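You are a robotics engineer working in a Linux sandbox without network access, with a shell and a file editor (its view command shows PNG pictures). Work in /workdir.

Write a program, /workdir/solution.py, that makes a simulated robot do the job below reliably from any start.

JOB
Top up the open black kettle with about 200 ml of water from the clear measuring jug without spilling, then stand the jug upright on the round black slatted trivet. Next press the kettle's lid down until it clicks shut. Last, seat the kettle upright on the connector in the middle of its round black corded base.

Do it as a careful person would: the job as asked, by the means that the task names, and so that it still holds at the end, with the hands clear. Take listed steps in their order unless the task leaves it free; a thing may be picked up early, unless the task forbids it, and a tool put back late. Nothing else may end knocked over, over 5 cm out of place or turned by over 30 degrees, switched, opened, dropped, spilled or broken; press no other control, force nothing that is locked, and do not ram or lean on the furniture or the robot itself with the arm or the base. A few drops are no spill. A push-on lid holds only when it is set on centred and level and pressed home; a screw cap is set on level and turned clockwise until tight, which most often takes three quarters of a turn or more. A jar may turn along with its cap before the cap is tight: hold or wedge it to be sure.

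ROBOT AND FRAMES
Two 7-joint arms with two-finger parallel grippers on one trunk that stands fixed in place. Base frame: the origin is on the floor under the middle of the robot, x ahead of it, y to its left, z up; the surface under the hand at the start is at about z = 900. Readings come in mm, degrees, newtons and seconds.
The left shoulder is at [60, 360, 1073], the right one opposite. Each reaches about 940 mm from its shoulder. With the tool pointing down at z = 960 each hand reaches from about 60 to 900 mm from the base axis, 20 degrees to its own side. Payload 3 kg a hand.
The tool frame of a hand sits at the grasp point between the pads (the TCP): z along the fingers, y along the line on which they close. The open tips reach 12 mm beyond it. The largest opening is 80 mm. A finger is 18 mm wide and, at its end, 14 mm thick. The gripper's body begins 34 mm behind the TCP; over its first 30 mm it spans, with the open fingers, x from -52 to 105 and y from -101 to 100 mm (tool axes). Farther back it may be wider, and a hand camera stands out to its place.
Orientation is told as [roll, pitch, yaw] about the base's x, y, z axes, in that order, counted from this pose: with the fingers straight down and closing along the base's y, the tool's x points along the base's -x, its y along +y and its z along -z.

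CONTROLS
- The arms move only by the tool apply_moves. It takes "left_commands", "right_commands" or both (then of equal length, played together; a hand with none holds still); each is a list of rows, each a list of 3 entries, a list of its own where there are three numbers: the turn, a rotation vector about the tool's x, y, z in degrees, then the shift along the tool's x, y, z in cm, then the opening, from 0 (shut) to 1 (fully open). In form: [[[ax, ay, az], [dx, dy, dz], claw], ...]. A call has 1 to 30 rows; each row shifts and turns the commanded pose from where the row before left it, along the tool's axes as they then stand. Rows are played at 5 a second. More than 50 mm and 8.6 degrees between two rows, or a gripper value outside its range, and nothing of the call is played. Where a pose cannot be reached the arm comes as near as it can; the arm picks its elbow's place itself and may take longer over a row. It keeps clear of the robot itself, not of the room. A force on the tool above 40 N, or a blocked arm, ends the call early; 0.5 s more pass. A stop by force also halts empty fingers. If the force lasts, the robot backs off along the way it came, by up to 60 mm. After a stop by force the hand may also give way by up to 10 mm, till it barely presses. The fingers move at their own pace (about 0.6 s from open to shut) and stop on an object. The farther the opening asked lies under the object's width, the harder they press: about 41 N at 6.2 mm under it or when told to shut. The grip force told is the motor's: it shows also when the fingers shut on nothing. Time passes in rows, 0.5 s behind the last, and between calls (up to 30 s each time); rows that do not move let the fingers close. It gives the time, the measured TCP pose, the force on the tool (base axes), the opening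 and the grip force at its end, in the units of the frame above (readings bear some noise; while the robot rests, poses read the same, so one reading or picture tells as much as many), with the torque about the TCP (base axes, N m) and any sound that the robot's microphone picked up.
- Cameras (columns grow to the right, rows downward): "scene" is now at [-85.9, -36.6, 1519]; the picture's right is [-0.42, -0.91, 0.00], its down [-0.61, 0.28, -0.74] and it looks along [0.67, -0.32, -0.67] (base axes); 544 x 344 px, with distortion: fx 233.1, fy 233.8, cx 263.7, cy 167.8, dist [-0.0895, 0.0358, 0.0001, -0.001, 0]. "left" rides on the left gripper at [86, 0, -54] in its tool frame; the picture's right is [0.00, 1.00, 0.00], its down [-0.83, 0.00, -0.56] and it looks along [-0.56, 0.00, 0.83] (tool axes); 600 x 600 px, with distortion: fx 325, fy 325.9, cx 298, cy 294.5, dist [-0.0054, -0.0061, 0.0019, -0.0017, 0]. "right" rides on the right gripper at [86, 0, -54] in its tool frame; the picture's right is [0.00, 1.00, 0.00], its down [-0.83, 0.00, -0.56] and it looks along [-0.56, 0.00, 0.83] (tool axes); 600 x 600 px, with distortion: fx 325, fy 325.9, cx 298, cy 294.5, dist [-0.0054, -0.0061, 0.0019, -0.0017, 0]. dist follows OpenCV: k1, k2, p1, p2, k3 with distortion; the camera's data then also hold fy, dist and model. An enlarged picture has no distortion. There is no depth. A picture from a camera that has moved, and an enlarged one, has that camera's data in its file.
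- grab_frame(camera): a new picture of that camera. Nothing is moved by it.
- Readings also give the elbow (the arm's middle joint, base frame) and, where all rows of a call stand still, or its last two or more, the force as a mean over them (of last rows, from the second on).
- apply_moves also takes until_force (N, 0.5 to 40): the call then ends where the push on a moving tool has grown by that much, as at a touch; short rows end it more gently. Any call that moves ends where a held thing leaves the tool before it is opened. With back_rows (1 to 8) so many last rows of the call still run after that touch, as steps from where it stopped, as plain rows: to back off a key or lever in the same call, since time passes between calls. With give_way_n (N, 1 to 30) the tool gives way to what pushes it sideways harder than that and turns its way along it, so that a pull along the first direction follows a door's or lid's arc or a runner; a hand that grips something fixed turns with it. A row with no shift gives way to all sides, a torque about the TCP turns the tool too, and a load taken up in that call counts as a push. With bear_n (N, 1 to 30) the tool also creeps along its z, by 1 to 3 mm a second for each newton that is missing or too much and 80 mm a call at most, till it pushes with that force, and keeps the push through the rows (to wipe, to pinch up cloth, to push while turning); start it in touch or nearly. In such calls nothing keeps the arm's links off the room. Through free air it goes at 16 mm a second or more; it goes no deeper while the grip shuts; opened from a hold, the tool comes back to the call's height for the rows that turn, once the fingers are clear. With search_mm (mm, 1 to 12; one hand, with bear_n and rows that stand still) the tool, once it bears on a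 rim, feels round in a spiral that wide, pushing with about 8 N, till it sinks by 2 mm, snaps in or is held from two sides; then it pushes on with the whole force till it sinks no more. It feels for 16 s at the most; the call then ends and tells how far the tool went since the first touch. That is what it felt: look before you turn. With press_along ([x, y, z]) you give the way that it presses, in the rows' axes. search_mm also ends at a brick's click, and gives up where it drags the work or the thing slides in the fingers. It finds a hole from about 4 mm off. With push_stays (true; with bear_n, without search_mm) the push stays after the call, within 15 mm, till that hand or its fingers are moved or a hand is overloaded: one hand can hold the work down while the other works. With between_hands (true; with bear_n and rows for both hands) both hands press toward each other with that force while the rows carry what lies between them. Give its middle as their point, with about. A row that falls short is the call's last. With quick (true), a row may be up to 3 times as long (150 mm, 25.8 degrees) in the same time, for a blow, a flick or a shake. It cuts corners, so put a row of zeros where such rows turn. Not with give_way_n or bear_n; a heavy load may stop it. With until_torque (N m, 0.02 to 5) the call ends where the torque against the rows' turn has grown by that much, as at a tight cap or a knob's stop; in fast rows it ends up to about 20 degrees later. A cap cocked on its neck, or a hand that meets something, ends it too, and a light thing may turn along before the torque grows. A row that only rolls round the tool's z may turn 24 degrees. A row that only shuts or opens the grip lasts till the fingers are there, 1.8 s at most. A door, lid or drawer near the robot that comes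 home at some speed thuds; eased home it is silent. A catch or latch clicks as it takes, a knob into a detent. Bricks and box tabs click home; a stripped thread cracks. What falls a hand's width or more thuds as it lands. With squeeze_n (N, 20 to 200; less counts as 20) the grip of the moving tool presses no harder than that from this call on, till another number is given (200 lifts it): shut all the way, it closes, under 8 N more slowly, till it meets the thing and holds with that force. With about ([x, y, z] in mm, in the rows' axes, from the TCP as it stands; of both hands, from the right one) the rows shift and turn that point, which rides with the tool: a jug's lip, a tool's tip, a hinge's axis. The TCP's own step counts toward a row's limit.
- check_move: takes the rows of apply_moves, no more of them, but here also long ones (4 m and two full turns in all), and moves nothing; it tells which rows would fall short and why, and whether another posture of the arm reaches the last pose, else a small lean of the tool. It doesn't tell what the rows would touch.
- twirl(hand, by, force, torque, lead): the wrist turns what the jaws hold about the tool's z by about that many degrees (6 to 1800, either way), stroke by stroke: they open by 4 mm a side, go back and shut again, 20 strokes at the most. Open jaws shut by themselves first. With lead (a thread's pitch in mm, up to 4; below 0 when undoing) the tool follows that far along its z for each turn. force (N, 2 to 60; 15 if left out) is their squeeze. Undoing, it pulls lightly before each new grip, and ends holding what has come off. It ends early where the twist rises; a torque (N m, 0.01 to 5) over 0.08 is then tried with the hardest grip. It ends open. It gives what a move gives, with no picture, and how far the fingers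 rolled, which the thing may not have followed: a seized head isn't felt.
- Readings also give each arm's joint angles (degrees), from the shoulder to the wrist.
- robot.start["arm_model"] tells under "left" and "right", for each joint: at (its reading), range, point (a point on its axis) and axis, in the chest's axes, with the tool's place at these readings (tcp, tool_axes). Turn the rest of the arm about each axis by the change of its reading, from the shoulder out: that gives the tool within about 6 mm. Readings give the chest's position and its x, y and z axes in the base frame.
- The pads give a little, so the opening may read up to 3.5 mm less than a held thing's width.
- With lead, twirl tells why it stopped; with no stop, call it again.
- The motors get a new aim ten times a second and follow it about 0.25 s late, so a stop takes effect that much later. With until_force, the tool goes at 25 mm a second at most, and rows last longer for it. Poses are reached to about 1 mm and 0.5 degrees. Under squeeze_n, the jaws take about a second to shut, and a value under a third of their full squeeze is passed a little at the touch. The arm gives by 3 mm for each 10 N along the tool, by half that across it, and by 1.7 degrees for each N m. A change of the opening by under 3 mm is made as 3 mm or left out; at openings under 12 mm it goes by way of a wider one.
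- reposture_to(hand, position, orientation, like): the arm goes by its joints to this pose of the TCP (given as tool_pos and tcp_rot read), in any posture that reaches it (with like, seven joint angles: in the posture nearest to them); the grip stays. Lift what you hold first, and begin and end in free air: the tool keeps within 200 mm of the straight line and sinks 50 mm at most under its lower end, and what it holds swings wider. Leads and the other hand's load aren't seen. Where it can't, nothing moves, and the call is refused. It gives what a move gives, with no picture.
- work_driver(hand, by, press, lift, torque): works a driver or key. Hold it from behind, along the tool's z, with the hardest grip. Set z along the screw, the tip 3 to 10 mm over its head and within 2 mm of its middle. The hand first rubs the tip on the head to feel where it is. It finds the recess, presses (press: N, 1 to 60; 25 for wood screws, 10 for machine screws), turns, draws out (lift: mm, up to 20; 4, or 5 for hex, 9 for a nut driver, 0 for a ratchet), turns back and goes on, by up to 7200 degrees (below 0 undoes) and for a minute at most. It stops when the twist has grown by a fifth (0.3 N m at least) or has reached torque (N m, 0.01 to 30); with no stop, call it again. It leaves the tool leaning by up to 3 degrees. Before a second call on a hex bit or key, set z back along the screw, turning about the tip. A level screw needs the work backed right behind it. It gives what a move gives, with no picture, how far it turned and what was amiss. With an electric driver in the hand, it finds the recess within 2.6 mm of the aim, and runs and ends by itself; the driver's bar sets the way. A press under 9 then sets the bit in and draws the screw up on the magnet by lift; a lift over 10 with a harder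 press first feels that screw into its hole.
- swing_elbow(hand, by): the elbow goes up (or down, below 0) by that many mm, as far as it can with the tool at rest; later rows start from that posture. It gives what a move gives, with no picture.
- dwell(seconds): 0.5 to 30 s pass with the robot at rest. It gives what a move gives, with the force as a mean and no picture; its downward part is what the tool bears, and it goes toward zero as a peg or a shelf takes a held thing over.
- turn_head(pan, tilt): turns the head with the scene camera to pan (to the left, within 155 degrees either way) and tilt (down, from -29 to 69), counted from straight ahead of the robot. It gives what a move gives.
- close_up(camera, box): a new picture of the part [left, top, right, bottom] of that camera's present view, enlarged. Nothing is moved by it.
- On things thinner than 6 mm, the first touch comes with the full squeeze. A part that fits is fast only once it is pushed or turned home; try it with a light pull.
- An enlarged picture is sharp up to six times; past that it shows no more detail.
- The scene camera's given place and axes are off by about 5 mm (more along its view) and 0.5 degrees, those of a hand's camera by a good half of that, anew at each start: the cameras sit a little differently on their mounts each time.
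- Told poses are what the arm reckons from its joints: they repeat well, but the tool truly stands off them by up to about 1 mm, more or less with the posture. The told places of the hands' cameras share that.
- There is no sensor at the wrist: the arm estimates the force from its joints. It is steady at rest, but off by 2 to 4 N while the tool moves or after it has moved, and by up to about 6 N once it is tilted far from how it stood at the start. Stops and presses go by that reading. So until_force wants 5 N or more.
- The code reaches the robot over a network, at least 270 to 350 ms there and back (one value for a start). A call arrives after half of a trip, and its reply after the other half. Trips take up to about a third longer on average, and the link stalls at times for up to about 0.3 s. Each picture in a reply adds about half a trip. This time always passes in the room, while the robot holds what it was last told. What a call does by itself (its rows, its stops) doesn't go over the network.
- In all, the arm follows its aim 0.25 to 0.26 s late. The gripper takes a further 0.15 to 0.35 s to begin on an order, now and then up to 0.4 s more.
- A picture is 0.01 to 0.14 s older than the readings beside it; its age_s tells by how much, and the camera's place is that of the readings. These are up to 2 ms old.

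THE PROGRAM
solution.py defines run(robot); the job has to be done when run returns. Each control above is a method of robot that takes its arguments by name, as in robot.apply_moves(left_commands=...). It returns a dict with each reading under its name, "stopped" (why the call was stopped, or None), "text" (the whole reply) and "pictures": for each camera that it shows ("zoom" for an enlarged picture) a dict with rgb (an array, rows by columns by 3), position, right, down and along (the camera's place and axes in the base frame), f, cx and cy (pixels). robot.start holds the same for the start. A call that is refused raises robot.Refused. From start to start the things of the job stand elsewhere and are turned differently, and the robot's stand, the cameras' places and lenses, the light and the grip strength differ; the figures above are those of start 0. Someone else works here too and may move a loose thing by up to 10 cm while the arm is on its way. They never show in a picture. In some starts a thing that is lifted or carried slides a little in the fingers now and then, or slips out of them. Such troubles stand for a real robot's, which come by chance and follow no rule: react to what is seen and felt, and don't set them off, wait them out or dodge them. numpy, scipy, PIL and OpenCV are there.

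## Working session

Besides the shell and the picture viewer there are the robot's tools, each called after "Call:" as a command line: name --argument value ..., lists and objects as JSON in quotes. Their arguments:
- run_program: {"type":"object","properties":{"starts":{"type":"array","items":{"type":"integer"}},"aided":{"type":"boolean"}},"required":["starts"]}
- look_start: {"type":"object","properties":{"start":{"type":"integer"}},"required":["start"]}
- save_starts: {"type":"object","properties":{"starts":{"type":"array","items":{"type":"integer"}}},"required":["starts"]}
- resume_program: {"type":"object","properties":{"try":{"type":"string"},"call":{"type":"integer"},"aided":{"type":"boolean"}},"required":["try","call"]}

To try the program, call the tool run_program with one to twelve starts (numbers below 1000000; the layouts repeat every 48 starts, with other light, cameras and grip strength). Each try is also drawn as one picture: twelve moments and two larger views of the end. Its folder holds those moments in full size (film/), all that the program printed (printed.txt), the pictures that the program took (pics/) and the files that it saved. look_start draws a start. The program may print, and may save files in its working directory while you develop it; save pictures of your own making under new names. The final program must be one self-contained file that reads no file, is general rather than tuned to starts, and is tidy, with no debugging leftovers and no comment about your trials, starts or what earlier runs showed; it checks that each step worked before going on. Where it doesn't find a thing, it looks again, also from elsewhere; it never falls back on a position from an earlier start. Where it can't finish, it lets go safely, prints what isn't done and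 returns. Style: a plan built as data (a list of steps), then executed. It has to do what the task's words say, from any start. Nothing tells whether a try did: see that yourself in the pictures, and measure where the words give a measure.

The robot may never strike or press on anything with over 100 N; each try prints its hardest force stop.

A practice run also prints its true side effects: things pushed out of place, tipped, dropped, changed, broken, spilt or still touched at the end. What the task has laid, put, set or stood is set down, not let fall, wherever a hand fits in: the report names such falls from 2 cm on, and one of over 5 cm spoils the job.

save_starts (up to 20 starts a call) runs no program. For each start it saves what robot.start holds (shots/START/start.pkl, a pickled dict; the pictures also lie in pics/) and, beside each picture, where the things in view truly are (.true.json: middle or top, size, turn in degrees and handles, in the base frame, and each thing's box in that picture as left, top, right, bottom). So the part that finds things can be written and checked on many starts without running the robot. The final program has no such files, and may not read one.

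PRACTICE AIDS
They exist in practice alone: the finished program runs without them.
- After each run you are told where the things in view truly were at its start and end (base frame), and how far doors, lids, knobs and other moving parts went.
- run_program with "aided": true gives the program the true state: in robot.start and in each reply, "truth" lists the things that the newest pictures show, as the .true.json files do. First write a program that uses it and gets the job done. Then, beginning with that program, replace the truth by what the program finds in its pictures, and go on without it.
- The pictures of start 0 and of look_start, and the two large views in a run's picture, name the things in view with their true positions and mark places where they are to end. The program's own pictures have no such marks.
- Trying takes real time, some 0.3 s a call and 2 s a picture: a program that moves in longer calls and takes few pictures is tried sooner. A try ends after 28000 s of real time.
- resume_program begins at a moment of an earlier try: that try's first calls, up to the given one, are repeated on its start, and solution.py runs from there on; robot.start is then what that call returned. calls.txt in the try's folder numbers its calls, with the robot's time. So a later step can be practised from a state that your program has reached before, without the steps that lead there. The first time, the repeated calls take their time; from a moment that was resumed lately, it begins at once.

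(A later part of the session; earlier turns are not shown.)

```bash
cd /workdir; cat src/b_arm.py; cat src/c_things.py
```

```text
# ---------------------------------------------------------------- the arms
# The model is the right arm's; the left arm is its mirror image.

JOINT_LOW = np.array([-164.0, -99, -164, 6, -164, -33, -209])
JOINT_HIGH = np.array([164.0, 99, 164, 174, 164, 179, 119])
SHOULDER = np.array([60.0, -360, 1073])
UPPER_ARM = np.array([82.5, 0, 316])
FOREARM = np.array([-82.5, 0, 384])
WRIST = np.array([-88.0, 0, 207])
MIRROR = {"right": np.ones(3), "left": np.array([1.0, -1, 1])}
OTHER = {"right": "left", "left": "right"}
CAMERA_MOUNT = pose([86, 0, -54], np.array([[0, -0.8275, -0.5615], [1, 0, 0], [0, -0.5615, 0.8275]]))
# Balls (x, y, z, radius) round the hand, in the tool frame.
HAND_BALLS = np.array([[0, -62, -66, 44], [0, 0, -66, 44], [0, 62, -66, 44], [80, 0, -66, 36],
                       [0, -36, -8, 22], [0, 36, -8, 22]], float)
SHOULDER_BALLS = np.array([[*SHOULDER * side, 130] for side in MIRROR.values()])
NO_BALLS = np.zeros((0, 4))


def mirrored(hand, t):
    m = np.r_[MIRROR[hand], 1]
    return t * m[:, None] * m


def links(q):
    """The axes of the seven links and the places of elbow, wrist and TCP."""
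    axes = [about(2, q[..., 0])]
    for i in range(1, 7):
        axes.append(axes[-1] @ about(1 if i % 2 else 2, q[..., i]))
    elbow = SHOULDER + axes[2] @ UPPER_ARM
    wrist = elbow + axes[3] @ FOREARM
    return axes, elbow, wrist, wrist + axes[5] @ WRIST


def tool_at(hand, q):
    axes, _, _, tcp = links(q)
    return mirrored(hand, pose(tcp, axes[6]))


def step_toward(hand, q, tools):
    """One least-motion step of the joints toward tool poses, as the robot makes it, and the gap it had."""
    tools = mirrored(hand, tools)
    axes, elbow, wrist, tcp = links(q)
    spin = np.stack([axes[i][..., 1 if i % 2 else 2] for i in range(7)], 1)
    arms = tcp[:, None] - np.stack([SHOULDER + 0 * tcp] * 3 + [elbow, wrist, wrist, tcp], 1)
    jacobian = np.concatenate([np.cross(spin, arms) / 1000, spin], 2)
    turn = np.cross(axes[6], tools[..., :3, :3], axis=-2).sum(-1) / 2
    gap = np.concatenate([(tools[..., :3, 3] - tcp) / 1000, turn], 1)
    pull = np.linalg.solve(np.swapaxes(jacobian, 1, 2) @ jacobian + 1e-5 * np.eye(6), gap[..., None])
    return q + np.degrees(jacobian @ pull)[..., 0], 1000 * np.linalg.norm(gap, axis=1)


def solve(hand, q, tools):
    """Postures at the tool poses, found from the guesses q, and which of them got there."""
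    for _ in range(24):
        reached, gap = step_toward(hand, q, tools)
        step = reached - q
        q = q + step * (25 / np.maximum(abs(step).max(1, keepdims=True), 25))
        q = q.clip(JOINT_LOW + 3, JOINT_HIGH - 3)
    return q, (gap < 0.5) & (abs(tool_at(hand, q) - tools)[:, :3, :3].max((1, 2)) < 0.05)


def random_postures(count):
    return np.random.default_rng(0).uniform([-130, -70, -130, 50, -140, 0, -195], [130, 70, 130, 160, 140, 165, 105],
                                            (count, 7))


def balls_in(t, balls):
    centres = carry(t, balls[..., :3])
    return np.concatenate([centres, np.broadcast_to(balls[..., 3:], centres.shape[:-1] + (1,))], -1)


def arm_balls(hand, q):
    """Balls round the links, and the tool pose."""
    axes, elbow, wrist, tcp = links(q)
    upper, lower = SHOULDER + 316 * axes[2][..., 2], wrist - 384 * axes[3][..., 2]
    flange = tcp - 207 * axes[6][..., 2]
    centres = np.stack([(SHOULDER + upper) / 2, (upper + elbow) / 2, elbow, 0.75 * lower + 0.25 * wrist,
                        (lower + wrist) / 2, 0.25 * lower + 0.75 * wrist, wrist, flange,
                        tcp - 130 * axes[6][..., 2]], -2) * MIRROR[hand]
    radii = np.broadcast_to([70.0, 75, 90, 65, 75, 90, 90, 70, 55], centres.shape[:-1])
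    return np.concatenate([centres, radii[..., None]], -1), mirrored(hand, pose(tcp, axes[6]))


def gap_to_posts(balls, posts):
    """Least distance from balls to upright cylinders (x, y, top, radius)."""
    d = balls[..., None, :3] - posts[:, :3]
    side = np.hypot(d[..., 0], d[..., 1]) - posts[:, 3]
    outside = np.hypot(np.maximum(side, 0), np.maximum(d[..., 2], 0))
    return (outside - balls[..., 3:]).min((-1, -2), initial=999)


def gap_to_balls(balls, others):
    d = cdist(balls.reshape(-1, 4)[:, :3], others[:, :3]) - others[:, 3]
    return (d.min(1, initial=999).reshape(balls.shape[:-1]) - balls[..., 3]).min(-1)


def gap_to_blocks(balls, blocks):
    d = np.maximum(blocks[:, 0] - balls[..., None, :3], balls[..., None, :3] - blocks[:, 1])
    return (np.sqrt((np.maximum(d, 0) ** 2).sum(-1)) - balls[..., 3:]).min((-1, -2), initial=999)


class Room:
    """What one arm has to keep clear of: the things as posts by name, fixed blocks, and the other arm's balls."""

    def __init__(self, hand, posts, blocks, other_arm=NO_BALLS):
        self.hand, self.posts, self.blocks, self.other_arm = hand, posts, blocks, other_arm

    def posts_but(self, *names):
        return np.vstack([NO_BALLS] + [posts for name, posts in self.posts.items() if name not in names])

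    def ease(self, q, touching=(), held=None, load=NO_BALLS, bulk=NO_BALLS):
        """How much room postures leave, at the joints' limits and round the arm: under 0 there is none.

        The balls of a load, which has to keep clear of the room, and of a bulk, which the arm has to, are in the tool frame.
        """
        arm, tool = arm_balls(self.hand, q)
        hand = balls_in(tool, np.vstack([HAND_BALLS, load]))
        both = np.concatenate([arm, hand], -2)
        gap = np.minimum.reduce([
            gap_to_posts(arm, self.posts_but(held)) - 10,
            gap_to_posts(hand, self.posts_but(held, *touching)),
            gap_to_blocks(both, self.blocks),
            gap_to_balls(both, self.other_arm) - 20,
            gap_to_balls(hand, SHOULDER_BALLS),
            gap_to_balls(balls_in(np.linalg.inv(tool), arm[..., :6, :]), bulk),
            (arm[..., 2] - arm[..., 3]).min(-1) - COUNTER - 20,
            (hand[..., 2] - hand[..., 3])[..., :len(HAND_BALLS)].min(-1) - COUNTER])
        joints = np.minimum(q - JOINT_LOW, JOINT_HIGH - q).min(-1) - 3
        return np.minimum.reduce([gap / 2, joints, q[..., 3] - 28])

    def postures(self, tool, touching=(), count=24):
        """A spread of postures that reach a tool pose and have room."""
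        q, there = solve(self.hand, random_postures(300), tool)
        q = q[there]
        ease = self.ease(q, touching=touching)
        chosen = []
        for i in np.argsort(-ease):
            if ease[i] > 0 and all(abs(q[i] - other).max() > 9 for other in chosen):
                chosen.append(q[i])
        return chosen[:count]

    def lookouts(self, start, name, outline, distances, slopes, screen):
        """Roomy postures from which the camera sees a thing's outline past the screening balls, the handiest first."""
        distance, slope, turn, roll = grid(distances, slopes, range(0, 360, 20), range(0, 360, 45)).T
        axes = about(2, turn) @ about(1, 90 + slope) @ about(2, roll)
        eyes = outline.mean(0) - distance[:, None] * axes[:, :, 2]
        rays = eyes[:, None] + np.linspace(0.1, 0.95, 12)[:, None, None, None] * (outline - eyes[:, None])
        rays = np.insert(rays.transpose(1, 2, 0, 3), 3, 10, -1)
        gaps = [gap_to_posts(rays, self.posts_but(name)), gap_to_balls(rays, screen), gap_to_blocks(rays, self.blocks)]
        hidden = (np.min(gaps, 0) < 0).mean(1)
        tools = np.tile(pose(eyes, axes @ about(0, -10)) @ np.linalg.inv(CAMERA_MOUNT), (3, 1, 1))
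        q, there = solve(self.hand, np.repeat([start, *random_postures(2)], len(eyes), 0), tools)
        q, cost = q[there], np.tile(600 * hidden + 0.5 * distance, 3)[there]
        ease = self.ease(q)
        cost += np.linalg.norm(q - start, axis=1) - 8 * np.minimum(ease, 20)
        return [q[i] for i in np.argsort(cost) if ease[i] > 8]

    def path(self, start, goal):
        """Postures that lead from one posture to another in up to three straight joint moves, or None."""
        ends = np.array([start, goal])
        at_ends = self.ease(ends)

        def free(a, b):
            q = a + np.linspace(0, 1, 30)[:, None, None] * (b - a)
            least = (at_ends - 2 + 0.2 * np.linalg.norm(q[..., None, :] - ends, axis=-1)).min(-1)
            return (self.ease(q) >= np.minimum(least, 8)).all(0)

        if free(start, goal)[0]:
            return [goal]
        spread = random_postures(300)
        around = (spread - spread.mean(0)) * 0.3
        vias = np.vstack([ends.mean(0) + around, start + around / 2, goal + around / 2, spread])
        firsts, lasts = vias[free(start, vias)], vias[free(vias, goal)]
        i, j = np.unravel_index(np.argsort(cdist(firsts, lasts), None)[:900], (len(firsts), len(lasts)))
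        paths = [[firsts[i[k]], lasts[j[k]], goal] for k in np.flatnonzero(free(firsts[i], lasts[j]))] if len(i) else []
        return min(paths, key=lambda path: np.linalg.norm(np.diff([start, *path], axis=0), axis=1).sum(), default=None)


# On a leg the tool rides at `grip` on a frame, for which ways(place) lists the ways on from a place.
# A route's trail holds its start posture and then the postures passed on each leg.
Leg = namedtuple("Leg", "ways grip touching held load bulk price")
Route = namedtuple("Route", "ease cost trail place ways")


def routes(room, starts, first, legs, least=0, slack=0, width=30):
    """Start postures and way points, leg by leg, the roomiest first. Some slack may be given for the first steps."""
    beam = [Route(20.0, 0.0, [q[None]], first, []) for q in starts]
    for leg in legs:
        trials = [(route, np.vstack([route.place, *way])) for route in beam for way in leg.ways(route.place)]
        if not trials:
            return []
        ease, q = np.array([r.ease for r, _ in trials]), np.array([r.trail[-1][-1] for r, _ in trials])
        points = np.array([way for _, way in trials])
        cost = np.array([r.cost for r, _ in trials]) + leg.price(points[:, -1])
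        alive, trail = np.arange(len(trials)), [q.copy()]
        for start, span in zip(points.swapaxes(0, 1), np.diff(points, axis=1).swapaxes(0, 1)):
            steps = np.ceil(np.maximum(np.linalg.norm(span[:, :3], axis=1) / 45, abs(span[:, 3:]).max(1) / 9))
            for i in range(1, int(steps.max()) + 1):
                go = alive[steps[alive] >= i]
                if not len(go):
                    break
                tools = pose_at(start[go] + span[go] * (i / steps[go])[:, None]) @ leg.grip
                reached = step_toward(room.hand, q[go], tools)[0]
                reached, gap = step_toward(room.hand, reached, tools)
                jump = abs(reached - q[go]).max(1)
                slack = max(slack - 3, 0)
                here = room.ease(reached, leg.touching, leg.held, leg.load, leg.bulk) + slack
                ease[go] = np.minimum.reduce([ease[go], here, 40 - gap, 45 - jump])
                cost[go] += jump / 150
                q[go] = reached
                trail.append(q.copy())
                alive = alive[ease[alive] > least]
        trail = np.array(trail)
        beam = [Route(ease[i], cost[i], trials[i][0].trail + [trail[:, i]], points[i, -1],
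                      trials[i][0].ways + [points[i, 1:]]) for i in alive[np.argsort((cost - ease)[alive])[:width]]]
    return beam


def swept_by(hand, postures, load=NO_BALLS):
    """Balls round all that an arm passes through."""
    arm, tool = arm_balls(hand, postures)
    balls = np.concatenate([arm, balls_in(tool, np.vstack([HAND_BALLS, load]))], -2).reshape(-1, 4)
    return balls[np.unique(np.round(balls / [60, 60, 60, 30]), axis=0, return_index=True)[1]]


# ---------------------------------------------------------------- the things and the ways to handle them

JUG_LIP = np.array([-71.0, 0.0, 145.0])
# The water that stays in the jug (second row) at a tilt (first row).
STAYS_IN_JUG = np.array([[44, 48, 52, 56, 60, 64, 68, 72, 76, 80, 84],
                         [539, 474, 403, 333, 268, 209, 157, 110, 69, 35, 10]])
KETTLE_RIM = 196.0
# How high in the trivet and the base a load comes to rest.
SEATS = {"trivet": 18.0, "base": 16.5}
# Upright cylinders (x, y, top, radius) round each thing, in its own frame.
POSTS = {
    "jug": [[0, 0, 145, 62], [-55, 0, 145, 20], [85, 0, 137, 20]],
    "kettle": [[0, 0, 200, 74], [-62, 0, 198, 20], [112, 0, 190, 28], [56, -97, 30, 18]],
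    "open lid": [[58, -42, 296, 16], [58, 0, 316, 24], [58, 42, 296, 16]],
    "trivet": [[0, 0, 18, 90]],
    "base": [[0, 0, 24, 90]],
}
# Balls (x, y, z, radius) round what is carried, in its own frame.
BALLS = {"jug": np.array([[0, 0, 45, 62], [0, 0, 105, 68], [95, 0, 45, 22]], float),
         "kettle": np.array([[0, 0, 50, 76], [0, 0, 145, 76], [120, 0, 60, 25], [56, -97, 22, 20],
                             [60, 0, 292, 24], [58, -38, 268, 20], [58, 38, 268, 20]], float)}
# How far a thing shifts along and turns about its own axes in the fingers: commonly, and when it slips.
PLAY = {"jug": [2, 0, 2, 0, 3, 0], "kettle": [2.5, 1.5, 0, 2, 3, 2]}
SLIP = {"jug": [7, 0, 7, 0, 5, 0], "kettle": [4, 1, 0, 3.5, 4, 5]}
REACH_IN = 60.0
HOVER = 40.0


# Blocks round what stands in the kitchen, and its free worktop, from the hob's near left corner.
KITCHEN = {
    "wall": [(498, -2000, 0), (900, 2000, 2000)],
    "hood": [(38, -900, 720), (498, 5, 2000)],
    "tap": [(20, 915, 0), (270, 1030, 350)],
    "pot": [(120, -340, 0), (440, 5, 140)],
    "bottles": [(440, 0, 0), (498, 130, 270)],
    "mug": [(390, 175, 0), (480, 262, 100)],
    "bowl": [(295, 310, 0), (460, 460, 85)],
    "carton": [(395, 440, 0), (470, 505, 210)],
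    "utensils": [(-290, -360, 0), (60, -195, 35)],
}
WORKTOP = np.array([(-276, -190), (498, 738)])
# Until the hob is found: the counter with all that may stand on it, and wherever the hood may hang.
UNKNOWN_KITCHEN = [[(150, -2000, 0), (2000, 2000, 1220)], [(520, -2000, 1620), (2000, -330, 3000)]]
MAST = np.array([(-220, -110, 0), (-10, 110, 1650)])


def room_posts(things, lid_open):
    lid = {"kettle": POSTS["open lid"]} if lid_open else {}
    return {name: balls_in(t, np.array(POSTS[name] + lid.get(name, []), float)) for name, t in things.items()}


def room_blocks(hob):
    return np.array([MAST, *(UNKNOWN_KITCHEN if hob is None else np.array(list(KITCHEN.values())) + hob)])


def pinch_grip(x, z, pitch, turned):
    """The tool across a handle, leaning away from the body, with its camera over the body or turned outward."""
    return pose([x, 0, z], about(1, pitch) @ TOOL_DOWN @ about(2, 180 * turned))


def side_grip(x, z, angle):
    """The tool level, one finger under a handle's top bar and one over it, with the camera outward."""
    along, outward = -heading(angle), heading(angle - 90 * np.sign(angle))
    return pose([x, 0, z], np.column_stack([outward, np.cross(along, outward), along]))


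def swivelled(grip, angle):
    """A pinch grip after the thing has sagged between the pads."""
    return pose(grip[:3, 3], about(1, angle) @ grip[:3, :3])


POURING_GRIPS = [pinch_grip(77, 129, pitch, False) for pitch in (35, 15)]
CARRYING_GRIPS = [side_grip(81, 179, angle) for angle in (-55, 55, -66, 66)]
SLIDING_GRIPS = {
    "jug": [pinch_grip(*place, turned) for place in ((78, 129, 0), (77, 129, 35), (82, 132, -15)) for turned in (False, True)],
    "kettle": CARRYING_GRIPS[:2] + [pinch_grip(*place, True) for place in ((115, 168, 45), (110, 173, 25), (95, 179, 0))],
}
LID_GRIP = pose([0, 0, 0], TOOL_DOWN)
# Where each thing is easy to work with: least x, y, yaw, and the room that it needs behind the counter's edge.
HANDY = {"jug": (380, -280, 15, 110), "kettle": (400, 50, 105, 120)}


def backed(place, grip, distance):
    """The place at which the tool has drawn back along its fingers."""
    return moved(place, -distance * (pose_at(place) @ grip)[:3, 2])


def pouring_place(kettle, yaw, tilt):
    """The tilted jug with its lip over the kettle's mouth, as low as its wall allows and away from the lid."""
    aside = kettle[:3, :3] @ [-21 * abs(math.sin(math.radians(yaw - place_of(kettle)[3]))), 0, 0]
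    out = np.interp(tilt, [0, 35, 48], [70, 35, 19])
    over = np.interp(tilt, [0, 35, 48, 60, 72], [165, 85, 52, 36, 26])
    lip = kettle[:3, 3] + aside + out * heading(yaw) + (KETTLE_RIM + over) * UP
    return np.r_[lip - pose_at([0, 0, 0, yaw, tilt])[:3, :3] @ JUG_LIP, yaw, tilt]


def nearby_turns(start, goal):
    """The goal yaw, reached from the start yaw one way round or the other."""
    short = wrap(goal - start)
    return [start + short] + ([start + short - 360 * np.sign(short)] if abs(short) > 90 else [])


def ways_to_kettle(kettle, place):
    spout = place_of(kettle)[3] + 180
    for offset in range(-90, 91, 15):
        for yaw in nearby_turns(place[3], spout + offset):
            ready = pouring_place(kettle, yaw, 20)
            for z in (ready[2], COUNTER + 280, COUNTER + 350):
                yield [np.r_[place[:2], z, place[3:]], np.r_[ready[:2], z, ready[3:]], ready]


def ways_over(spot, place):
    """Ways up, across and down to a spot, where the jug may face anywhere."""
    for turn in range(-180, 181, 20):
        for z in (max(place[2], spot[2]), COUNTER + 200, COUNTER + 350):
            yield [np.r_[place[:2], z, place[3:]], np.r_[spot[:2], z, place[3] + turn, 0], np.r_[spot, place[3] + turn, 0]]


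def ways_across(spot, place):
    """Low ways to a spot, where the kettle may face anywhere."""
    for turn in range(-240, 241, 12):
        goal = np.r_[spot, place[3] + turn, 0]
        for way, turned in ((0.5, 0.5), (0.3, 0.8), (0.7, 0.3)):
            yield [place + (goal - place) * [way, way, 1, turned, 1], goal]


def handy_place(name, hob):
    x, y, yaw, margin = HANDY[name]
    return np.array([max(x, hob[0] + WORKTOP[0, 0] + margin), y, COUNTER, yaw, 0])


def awkwardness(name, hob, places):
    off = places - handy_place(name, hob)
    turn = np.maximum(abs(wrap(off[..., 3])) - {"jug": 50, "kettle": 12}[name], 0)
    return np.maximum(np.linalg.norm(off[..., :2], axis=-1) - 40, 0) / 12 + turn / 4


def ways_to_handy(name, hob, place):
    handy = handy_place(name, hob)
    spots = [handy[:2] + by for by in ((0, 0), (0, 70), (0, -70), (60, 0))] + [(handy[:2] + place[:2]) / 2, place[:2]]
    for spot in spots:
        for turn in range(-240, 241, 20):
            yield [np.r_[spot, place[2], place[3] + turn, 0]]


def leg(ways, grip, held=None, touching=(), loaded=True, price=lambda places: 0):
    bulk = balls_in(np.linalg.inv(grip), BALLS[held]) if held else NO_BALLS
    return Leg(ways, grip, touching, held, bulk if loaded else NO_BALLS, bulk, price)


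def taking_legs(name, grip, lift):
    return [leg(lambda p: [[backed(p, grip, -REACH_IN)]], grip, touching=[name]),
            leg(lambda p: [[moved(p, lift * UP)]], grip, name, loaded=False)]


def leaving_leg(name, grip, drop):
    leaving = leg(lambda p: [[moved(p, -drop * UP), backed(moved(p, -drop * UP), grip, REACH_IN)]], grip, name, loaded=False)
    return leaving._replace(bulk=np.vstack([leaving.bulk, leaving.bulk + [0, 0, REACH_IN, 0]]))


def sliding_legs(name, grip, ways, price=lambda places: 0):
    return [leg(ways, grip, name, price=price), leaving_leg(name, grip, 0)]


def placing_legs(name, spot, grip, under=()):
    ways = ways_over if name == "jug" else ways_across
    return [leg(lambda p: ways(spot + HOVER * UP, p), grip, name, under), leaving_leg(name, grip, HOVER)]


def seat_on(things, name):
    return things[name][:3, 3] + SEATS[name] * UP


def trivet_legs(things, grip):
    return placing_legs("jug", seat_on(things, "trivet"), grip, ["trivet"])


def seating_legs(things, grip):
    return placing_legs("kettle", seat_on(things, "base"), grip, ["base"])


def gauging_legs(things, grip):
    """Back over the bare counter where the jug stood, and on to the trivet."""
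    return placing_legs("jug", things["jug"][:3, 3], swivelled(grip, 4))[:1] + trivet_legs(things, swivelled(grip, 7))


def pouring_legs(things, grip, sags=(4,)):
    """To the kettle, tipping for each further sag that there may be, and on."""
    kettle = things["kettle"]
    return [leg(lambda p: ways_to_kettle(kettle, p), grip, "jug"),
            *[leg(lambda p: [[pouring_place(kettle, p[3], tilt) for tilt in (35, 48, 60, 79, 48, 20)]], swivelled(grip, sag),
                  "jug", loaded=False) for sag in sags],
            *gauging_legs(things, swivelled(grip, 4))]


def lid_frame(angle):
    return pose([63, 0, 198], about(1, angle))


def opening_legs(kettle):
    """Down to a shut lid's knob, round the hinge with the tool leaning back as it goes, and away."""
    arc = [np.r_[(kettle @ lid_frame(angle) @ [-75, 0, 22, 1])[:3], place_of(kettle)[3], -0.8 * angle]
           for angle in np.linspace(0, 90, 10)]
    return [leg(lambda p, way=way: [way], LID_GRIP, touching=["kettle"])
            for way in (arc[:1], arc[1:], [backed(arc[-1], LID_GRIP, REACH_IN)])]


def shutting_legs(kettle):
    """Down behind the open lid, forward over the mouth to swing it down, down on its knob, and up."""
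    def through(*points):
        return leg(lambda p: [[np.r_[point, p[3:]] for point in carry(kettle, np.array(points, float))]], LID_GRIP,
                   touching=["kettle"])

    return [through((105, 0, 306)), through((60, 0, 306), (25, 0, 300), (-12, 0, 275)),
            through((-12, 0, 226)), through((-12, 0, 310))]
```

```bash
cd /workdir; for s in 340 342 343; do d=runs/050_start$s; echo == $d; cat $d/printed.txt; done; cut -c1-220 runs/050_start343/calls.txt | head -50
```

```text
== runs/050_start340
Poured about 203 ml.
Trouble while trying to seat the kettle on its base: the left hand was stopped: stopped in row 6 (left hand): the force on the tool passed its limit at 40 N (the readings are from after the stop); the commanded pose is now the measured one.
Trouble while trying to seat the kettle on its base: the kettle is not in the hand.
Trouble while trying to seat the kettle on its base: not found: kettle.
Trouble while trying to seat the kettle on its base: the left arm was stopped: stopped (left hand): the arm was blocked (upper arm on something outside); the commanded pose is now the measured one.
Trouble while trying to seat the kettle on its base: the left arm was stopped: stopped (left hand): the arm was blocked (upper arm on something outside); the commanded pose is now the measured one.
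Trouble while trying to take the hands clear: the left arm was stopped: stopped (left hand): the arm was blocked (upper arm on something outside); the commanded pose is now the measured one.
Trouble while trying to take the hands clear: the left arm was stopped: stopped (left hand): the arm was blocked (upper arm on something outside); the commanded pose is now the measured one.
Not done: seat the kettle on its base; take the hands clear.
== runs/050_start342
Trouble while trying to pour 200 ml from the jug into the kettle: the right hand was stopped: stopped in row 6 (right hand): the held thing left the tool; the commanded pose is now the measured one.
Trouble while trying to pour 200 ml from the jug into the kettle: the jug is not where it was.
Trouble while trying to pour 200 ml from the jug into the kettle: it is out of reach.
Trouble while trying to pour 200 ml from the jug into the kettle: the jug is not where it was.
Trouble while trying to pour 200 ml from the jug into the kettle: the jug is not where it was.
Not done: pour 200 ml from the jug into the kettle; stand the jug on the trivet; press the kettle's lid shut; seat the kettle on its base.
== runs/050_start343
Trouble while trying to pour 200 ml from the jug into the kettle: the right hand fell short.
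Trouble while trying to pour 200 ml from the jug into the kettle: the right hand was stopped: stopped in row 3 (left hand): the arm was blocked (arm near the other arm); the commanded pose is now the measured one.
Trouble while trying to pour 200 ml from the jug into the kettle: the right hand fell short.
Trouble while trying to pour 200 ml from the jug into the kettle: the right hand fell short.
Trouble while trying to pour 200 ml from the jug into the kettle: the right hand fell short.
Trouble while trying to take the hands clear: the right hand fell short.
Trouble while trying to take the hands clear: the right hand fell short.
Not done: pour 200 ml from the jug into the kettle; stand the jug on the trivet; press the kettle's lid shut; seat the kettle on its base; take the hands clear.
1 2.2 s reposture_to
2 3.8 s reposture_to
3 4.1 s grab_frame
4 5.0 s grab_frame
5 37.5 s apply_moves
6 41.7 s reposture_to
7 43.7 s reposture_to
8 45.7 s reposture_to
9 47.3 s reposture_to
10 48.6 s reposture_to
11 50.8 s reposture_to
12 51.1 s grab_frame
13 51.6 s grab_frame
14 56.6 s apply_moves
15 58.2 s apply_moves
16 60.2 s apply_moves
17 65.2 s apply_moves
18 66.5 s apply_moves
19 69.2 s apply_moves
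20 70.8 s apply_moves
21 71.8 s apply_moves
22 73.1 s apply_moves
23 74.0 s apply_moves
24 75.3 s apply_moves
25 76.3 s apply_moves
26 77.5 s apply_moves
27 78.6 s apply_moves
28 79.8 s apply_moves
29 80.9 s apply_moves
```

View /workdir/runs/050_start343/film.png

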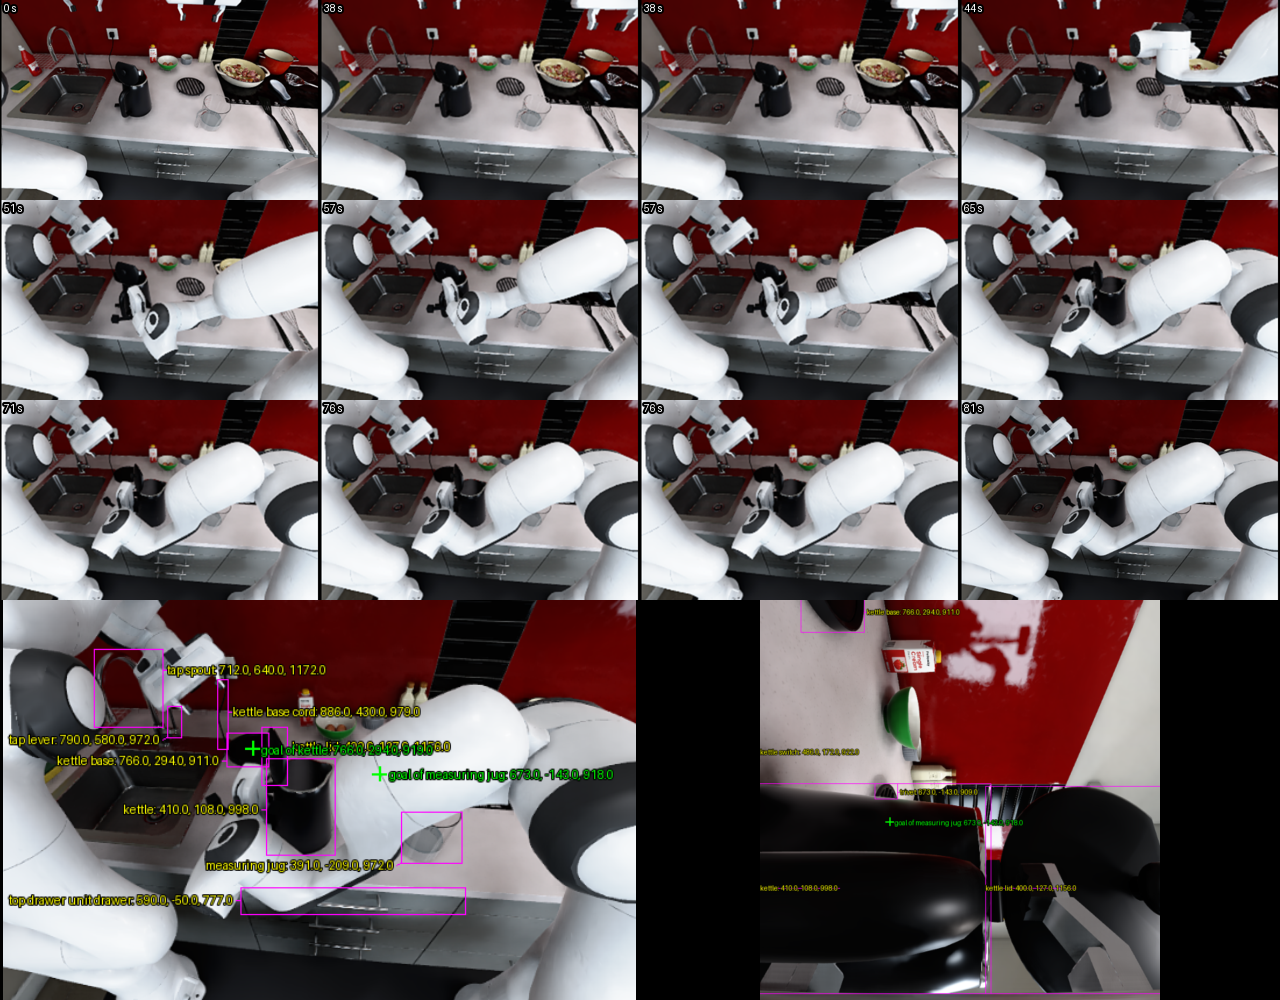

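View /workdir/runs/050_start342/film.png

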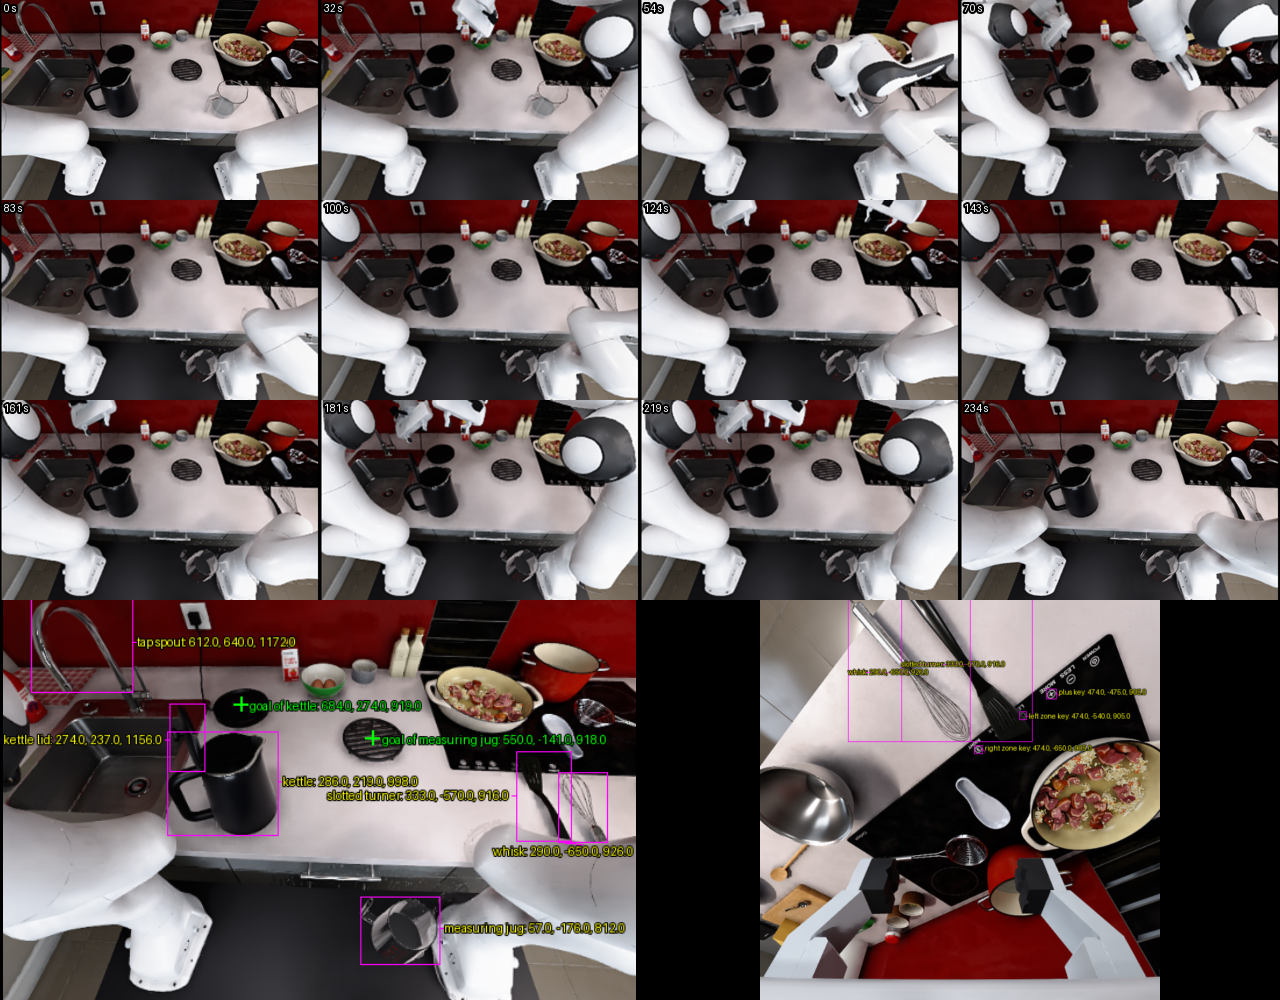

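```bash
cd /workdir; ls runs/050_start342 runs/050_start342/pics | head -80; cat runs/050_start342/calls.txt | head -30; cat gam.py; cat src/z_debug.py
```

```text
runs/050_start342:
calls.txt
film
film.png
pics
printed.txt
solution.py

runs/050_start342/pics:
000_left.json
000_left.png
000_right.json
000_right.png
000_scene.json
000_scene.png
005_right.json
005_right.png
006_left.json
006_left.png
010_right.json
010_right.png
011_left.json
011_left.png
019_right.json
019_right.png
024_right.json
024_right.png
027_left.json
027_left.png
036_right.json
036_right.png
037_left.json
037_left.png
041_right.json
041_right.png
042_left.json
042_left.png
047_right.json
047_right.png
048_left.json
048_left.png
053_right.json
053_right.png
054_left.json
054_left.png
063_right.json
063_right.png
068_right.json
068_right.png
069_left.json
069_left.png
073_right.json
073_right.png
074_left.json
074_left.png
077_right.json
077_right.png
078_left.json
078_left.png
083_right.json
083_right.png
084_left.json
084_left.png
089_right.json
089_right.png
090_left.json
090_left.png
094_right.json
094_right.png
095_left.json
095_left.png
099_right.json
099_right.png
100_left.json
100_left.png
105_right.json
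105_right.png
109_right.json
109_right.png
110_left.json
1 2.0 s reposture_to
2 3.6 s reposture_to
3 5.6 s reposture_to
4 5.8 s grab_frame
5 6.8 s grab_frame
6 31.8 s reposture_to
7 34.2 s reposture_to
8 34.5 s grab_frame
9 35.0 s grab_frame
10 40.9 s apply_moves
11 45.1 s reposture_to
12 47.0 s reposture_to
13 48.0 s reposture_to
14 50.2 s reposture_to
15 50.5 s grab_frame
16 53.7 s apply_moves
17 55.5 s apply_moves
18 58.3 s apply_moves
19 58.6 s grab_frame
20 63.4 s reposture_to
21 63.7 s grab_frame
22 66.4 s apply_moves
23 68.2 s apply_moves
24 70.0 s apply_moves
25 71.8 s reposture_to
26 73.5 s reposture_to
27 75.8 s reposture_to
28 76.0 s grab_frame
29 76.5 s grab_frame
30 82.7 s reposture_to
# gam.py RUN name... : brightened montage of a run's pictures
import sys,glob,cv2,numpy as np
d=sorted(glob.glob(f'/workdir/runs/{sys.argv[1]}*'),key=len)[0]
ims=[]
for n in sys.argv[2:]:
    im=cv2.imread(glob.glob(f'{d}/pics/{n}*.png')[0]);im=(255*(im/255.)**.55).astype(np.uint8);im=cv2.resize(im,(600,600)) if im.shape[0]!=600 else im
    cv2.putText(im,n,(5,25),0,.8,(0,255,255),2);ims.append(im)
while len(ims)%3 and len(ims)>3: ims.append(0*ims[0])
cv2.imwrite('/workdir/v/m.png',np.vstack([np.hstack(ims[i:i+3]) for i in range(0,len(ims),3)]))


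# ---- dev only
import pickle,time as _time
np.set_printoptions(suppress=True,precision=1,linewidth=200)
def lean(t): return math.degrees(math.acos(min(1.0, t[2, 2])))
LOG=open('log.txt','w');DATA=[];_J=[]
def note(*a): print(*a,file=LOG,flush=True)
def true_things(r):
    T={t['name']:t for t in r.get('truth',[])};o={}
    for n,k,off in(('jug','measuring jug',15.5),('kettle','kettle',31.5)):
        if k in T: o[n]=np.r_[np.array(T[k]['centre'][:2])-off*heading(T[k]['yaw'])[:2],T[k]['foot_top_z'][0],T[k]['yaw'],T[k]['tilt']]
    for n,k in(('trivet','trivet'),('base','kettle base')):
        if k in T: o[n]=np.r_[T[k].get('top',T[k].get('centre')),0,0]
    return o
TRUTH={}
_call=Body.call
def call(self,name,**a):
    try: r=_call(self,name,**a)
    except Trouble as e:
        note('   ! refused',name,str(e)[-60:],a.get('hand'),self.joints(a.get('hand','left')),'->',np.array(a.get('like',0)),np.array(a.get('position',0)),'other',self.joints(OTHER[a.get('hand','left')]));raise
    if name=='grab_frame': TRUTH.update(true_things(r))
    elif r.get('stopped') or 'heard' in r['text'] or 'out of reach' in r['text']: note('   !',name,r.get('stopped'),[l[:200] for l in r['text'].split('\n') if 'heard' in l or 'reach' in l])
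    if name=='reposture_to':
        d=self.joints(a['hand'])-a['like']
        if abs(d).max()>8: note('   ! posture off',np.array(a['like']),d)
    CALLS[0]+=1
    return r
CALLS=[0];Body.call=call
def logged(name,fmt):
    f=globals()[name]
    def g(*a,**k):
        r=f(*a,**k);fmt(r,*a,**k);return r
    globals()[name]=g
def shname(sh): return next((k for k,v in SHAPES.items() if v is sh),'?')
def f_search(r,sh,lee,views,*a):
    n=shname(sh).split()[-1];note('  search',shname(sh),' | '.join('%s %.2f %d'%(place_of(t)[[0,1,3]] if n!='base' else np.r_[t[:3,3],lean(t)],s,c) for t,s,c in r[:2]),'err',(place_of(r[0][0])-TRUTH[n])[[0,1,3]] if n in TRUTH else '')
    keep('search',shname(sh),views,r[0][0],TRUTH.get(n))
def f_hand(r,sh,nm,grip,last,tool,views):
    n=shname(sh).split()[-1];P=pose(grip[:3,3]);d=np.linalg.inv(tool@np.linalg.inv(grip)@P)@r[0]@P
    note('  in_hand',n,place_of(r[0]),'roll %.1f'%math.degrees(math.asin(r[0][2,1])),'%.2f'%r[1],'moved',np.r_[d[:3,3],turn_between(np.eye(4),d)],'true',TRUTH.get(n))
    keep('hand',shname(sh),views,r[0],grip,tool)
def keep(kind,sh,views,t,*more):
    DATA.append((kind,sh,[dict(v.__dict__,rgb=cv2.imencode('.jpg',v.rgb.astype(np.uint8),[1,97])[1],light=None,red=None,clear=cv2.imencode('.png',v.clear)[1]) for v in views],t,*more));note('     #%d call %d'%(len(DATA)-1,CALLS[0]))
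_refine=refine
def refine(sh,g,views,leeway,*a):
    r=_refine(sh,g,views,leeway,*a)
    if list(leeway)==[3,3,2,2,2,1]: note('  seated',place_of(r[0]),'lean %.1f'%lean(r[0]),'%.2f %d'%r[1:],'base',_J[0].things['base'][:2,3],'true',TRUTH.get('kettle'),TRUTH.get('base'))
    if list(leeway)[:2]==[4,4]: note('   still',shname(sh),'%.2f %d'%r[1:],'by %.1f'%apart(g,r[0]));keep('stays',shname(sh),views,r[0])
    return r
logged('search',f_search);logged('in_hand',f_hand)
def f_water(r,t,v,a,b): note('  water %.0f %.2f'%r,'in %.0f..%.0f'%(a,b))
_water=water_in;logged('water_in',f_water)
def method(name,fmt):
    f=getattr(Job,name)
    def g(self,*a,**k):
        t=_time.time();r=f(self,*a,**k);fmt(self,r,_time.time()-t,*a,**k);return r
    setattr(Job,name,g)
def fa(r): return (r.name,r.hand,r.grip[:3,3].round().tolist(),r.grip[:3,2].round(1).tolist(),'ease %.1f cost %.1f'%(r.route.ease,r.route.cost),r.route.place.round().tolist())
method('arrange',lambda s,r,t,names,*a,**k:note('  arranged',names,'%.1fs'%t,r and fa(r[0])))
method('slide',lambda s,r,t,a:note('  slid',fa(a),'to',place_of(slid_to(a)),'is',place_of(s.things[a.name])))
method('take',lambda s,r,t,*a:note('  took',s.held,s.body.width(s.hand),s.body.reply[s.hand+'_grasp_force'],'F',s.body.reply[s.hand+'_ft_force']))
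method('stays',lambda s,r,t,n:note('  stays',n,r,place_of(s.things[n])[[0,1,3]],'true',TRUTH.get(n)))
method('confirm',lambda s,r,t,n,*a:note('  confirmed',n,place_of(s.things[n]),'true',TRUTH.get(n)))
method('advance',lambda s,r,t,*a,**k:note('  advanced',place_of(s.load()),s.body.joints(s.hand).round(),'w',s.body.width(s.hand)))
method('kettle_in_seat',lambda s,r,t:note('  seated',r,'lean %.1f'%lean(s.things['kettle']),'kettle',place_of(s.things['kettle']),'base',s.things['base'][:3,3],'true',TRUTH.get('kettle'),TRUTH.get('base')))
logged('open_lid_in',lambda r,*a:note('  lid open %.2f %d'%r))
method('watch',lambda s,r,t,h,n,*a:note('  watch',h,n,s.body.tool(h)[:3,3].round(),'%.1fs'%t))
def wrapstep(what,step):
    def g(job):
        _J[:]=[job];note('==',what,'t',job.body.reply['t'],'call',CALLS[0])
        try: return step(job)
        except Trouble as e: note('TROUBLE',e,'call',CALLS[0]);raise
        except Exception:
            import traceback;note('TROUBLE CRASH',traceback.format_exc());raise
    return what,g
_lg=Job.let_go
def lg(s): note('  let go',place_of(s.load()) if s.held else '','F',s.body.reply[s.hand+'_ft_force'],'call',CALLS[0]);_lg(s)
Job.let_go=lg
PLAN[:]=[wrapstep(*p) for p in PLAN]
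_run=run
def run(robot):
    try: _run(robot)
    finally: pickle.dump(DATA,open('data.pkl','wb'));note('end t',_J[0].body.reply['t'])
```

```bash
cd /workdir; python3 gam.py 050_start342 019_right 024_right 027_left; cp v/m.png v/m342.png; python3 gam.py 050_start340 120_left 127_right 129_right 131_right 133_right $(ls runs/050_start340/pics | grep png | sed 's/.png//' | awk -F_ '$1>133 && $1<141' | head -4); cp v/m.png v/m340.png; ls runs/050_start340/pics | grep png | awk -F_ '$1>100 && $1<150' | tr '\n' ' '; sed -n 84,120p runs/050_start340/calls.txt
```

```text
108_left.png 114_left.png 115_right.png 120_left.png 121_right.png 123_right.png 127_right.png 129_right.png 131_right.png 133_right.png 146_right.png 147_left.png 84 236.3 s apply_moves
85 238.6 s reposture_to
86 238.9 s grab_frame
87 241.6 s apply_moves
88 243.7 s reposture_to
89 245.8 s reposture_to
90 247.9 s reposture_to
91 248.5 s grab_frame
92 249.0 s grab_frame
93 253.8 s apply_moves
94 256.1 s apply_moves
95 258.9 s apply_moves
96 259.2 s grab_frame
97 259.7 s grab_frame
98 263.6 s reposture_to
99 263.9 s grab_frame
100 271.0 s apply_moves
101 277.8 s apply_moves
102 278.1 s grab_frame
103 280.9 s reposture_to
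104 281.2 s grab_frame
105 283.9 s apply_moves
106 284.2 s grab_frame
107 287.1 s reposture_to
108 287.4 s grab_frame
109 289.6 s apply_moves
110 296.4 s apply_moves
111 298.4 s apply_moves
112 300.2 s apply_moves
113 302.2 s reposture_to
114 304.1 s reposture_to
115 307.5 s reposture_to
116 308.6 s reposture_to
117 310.6 s reposture_to
118 312.5 s reposture_to
119 312.9 s grab_frame
120 313.3 s grab_frame
```

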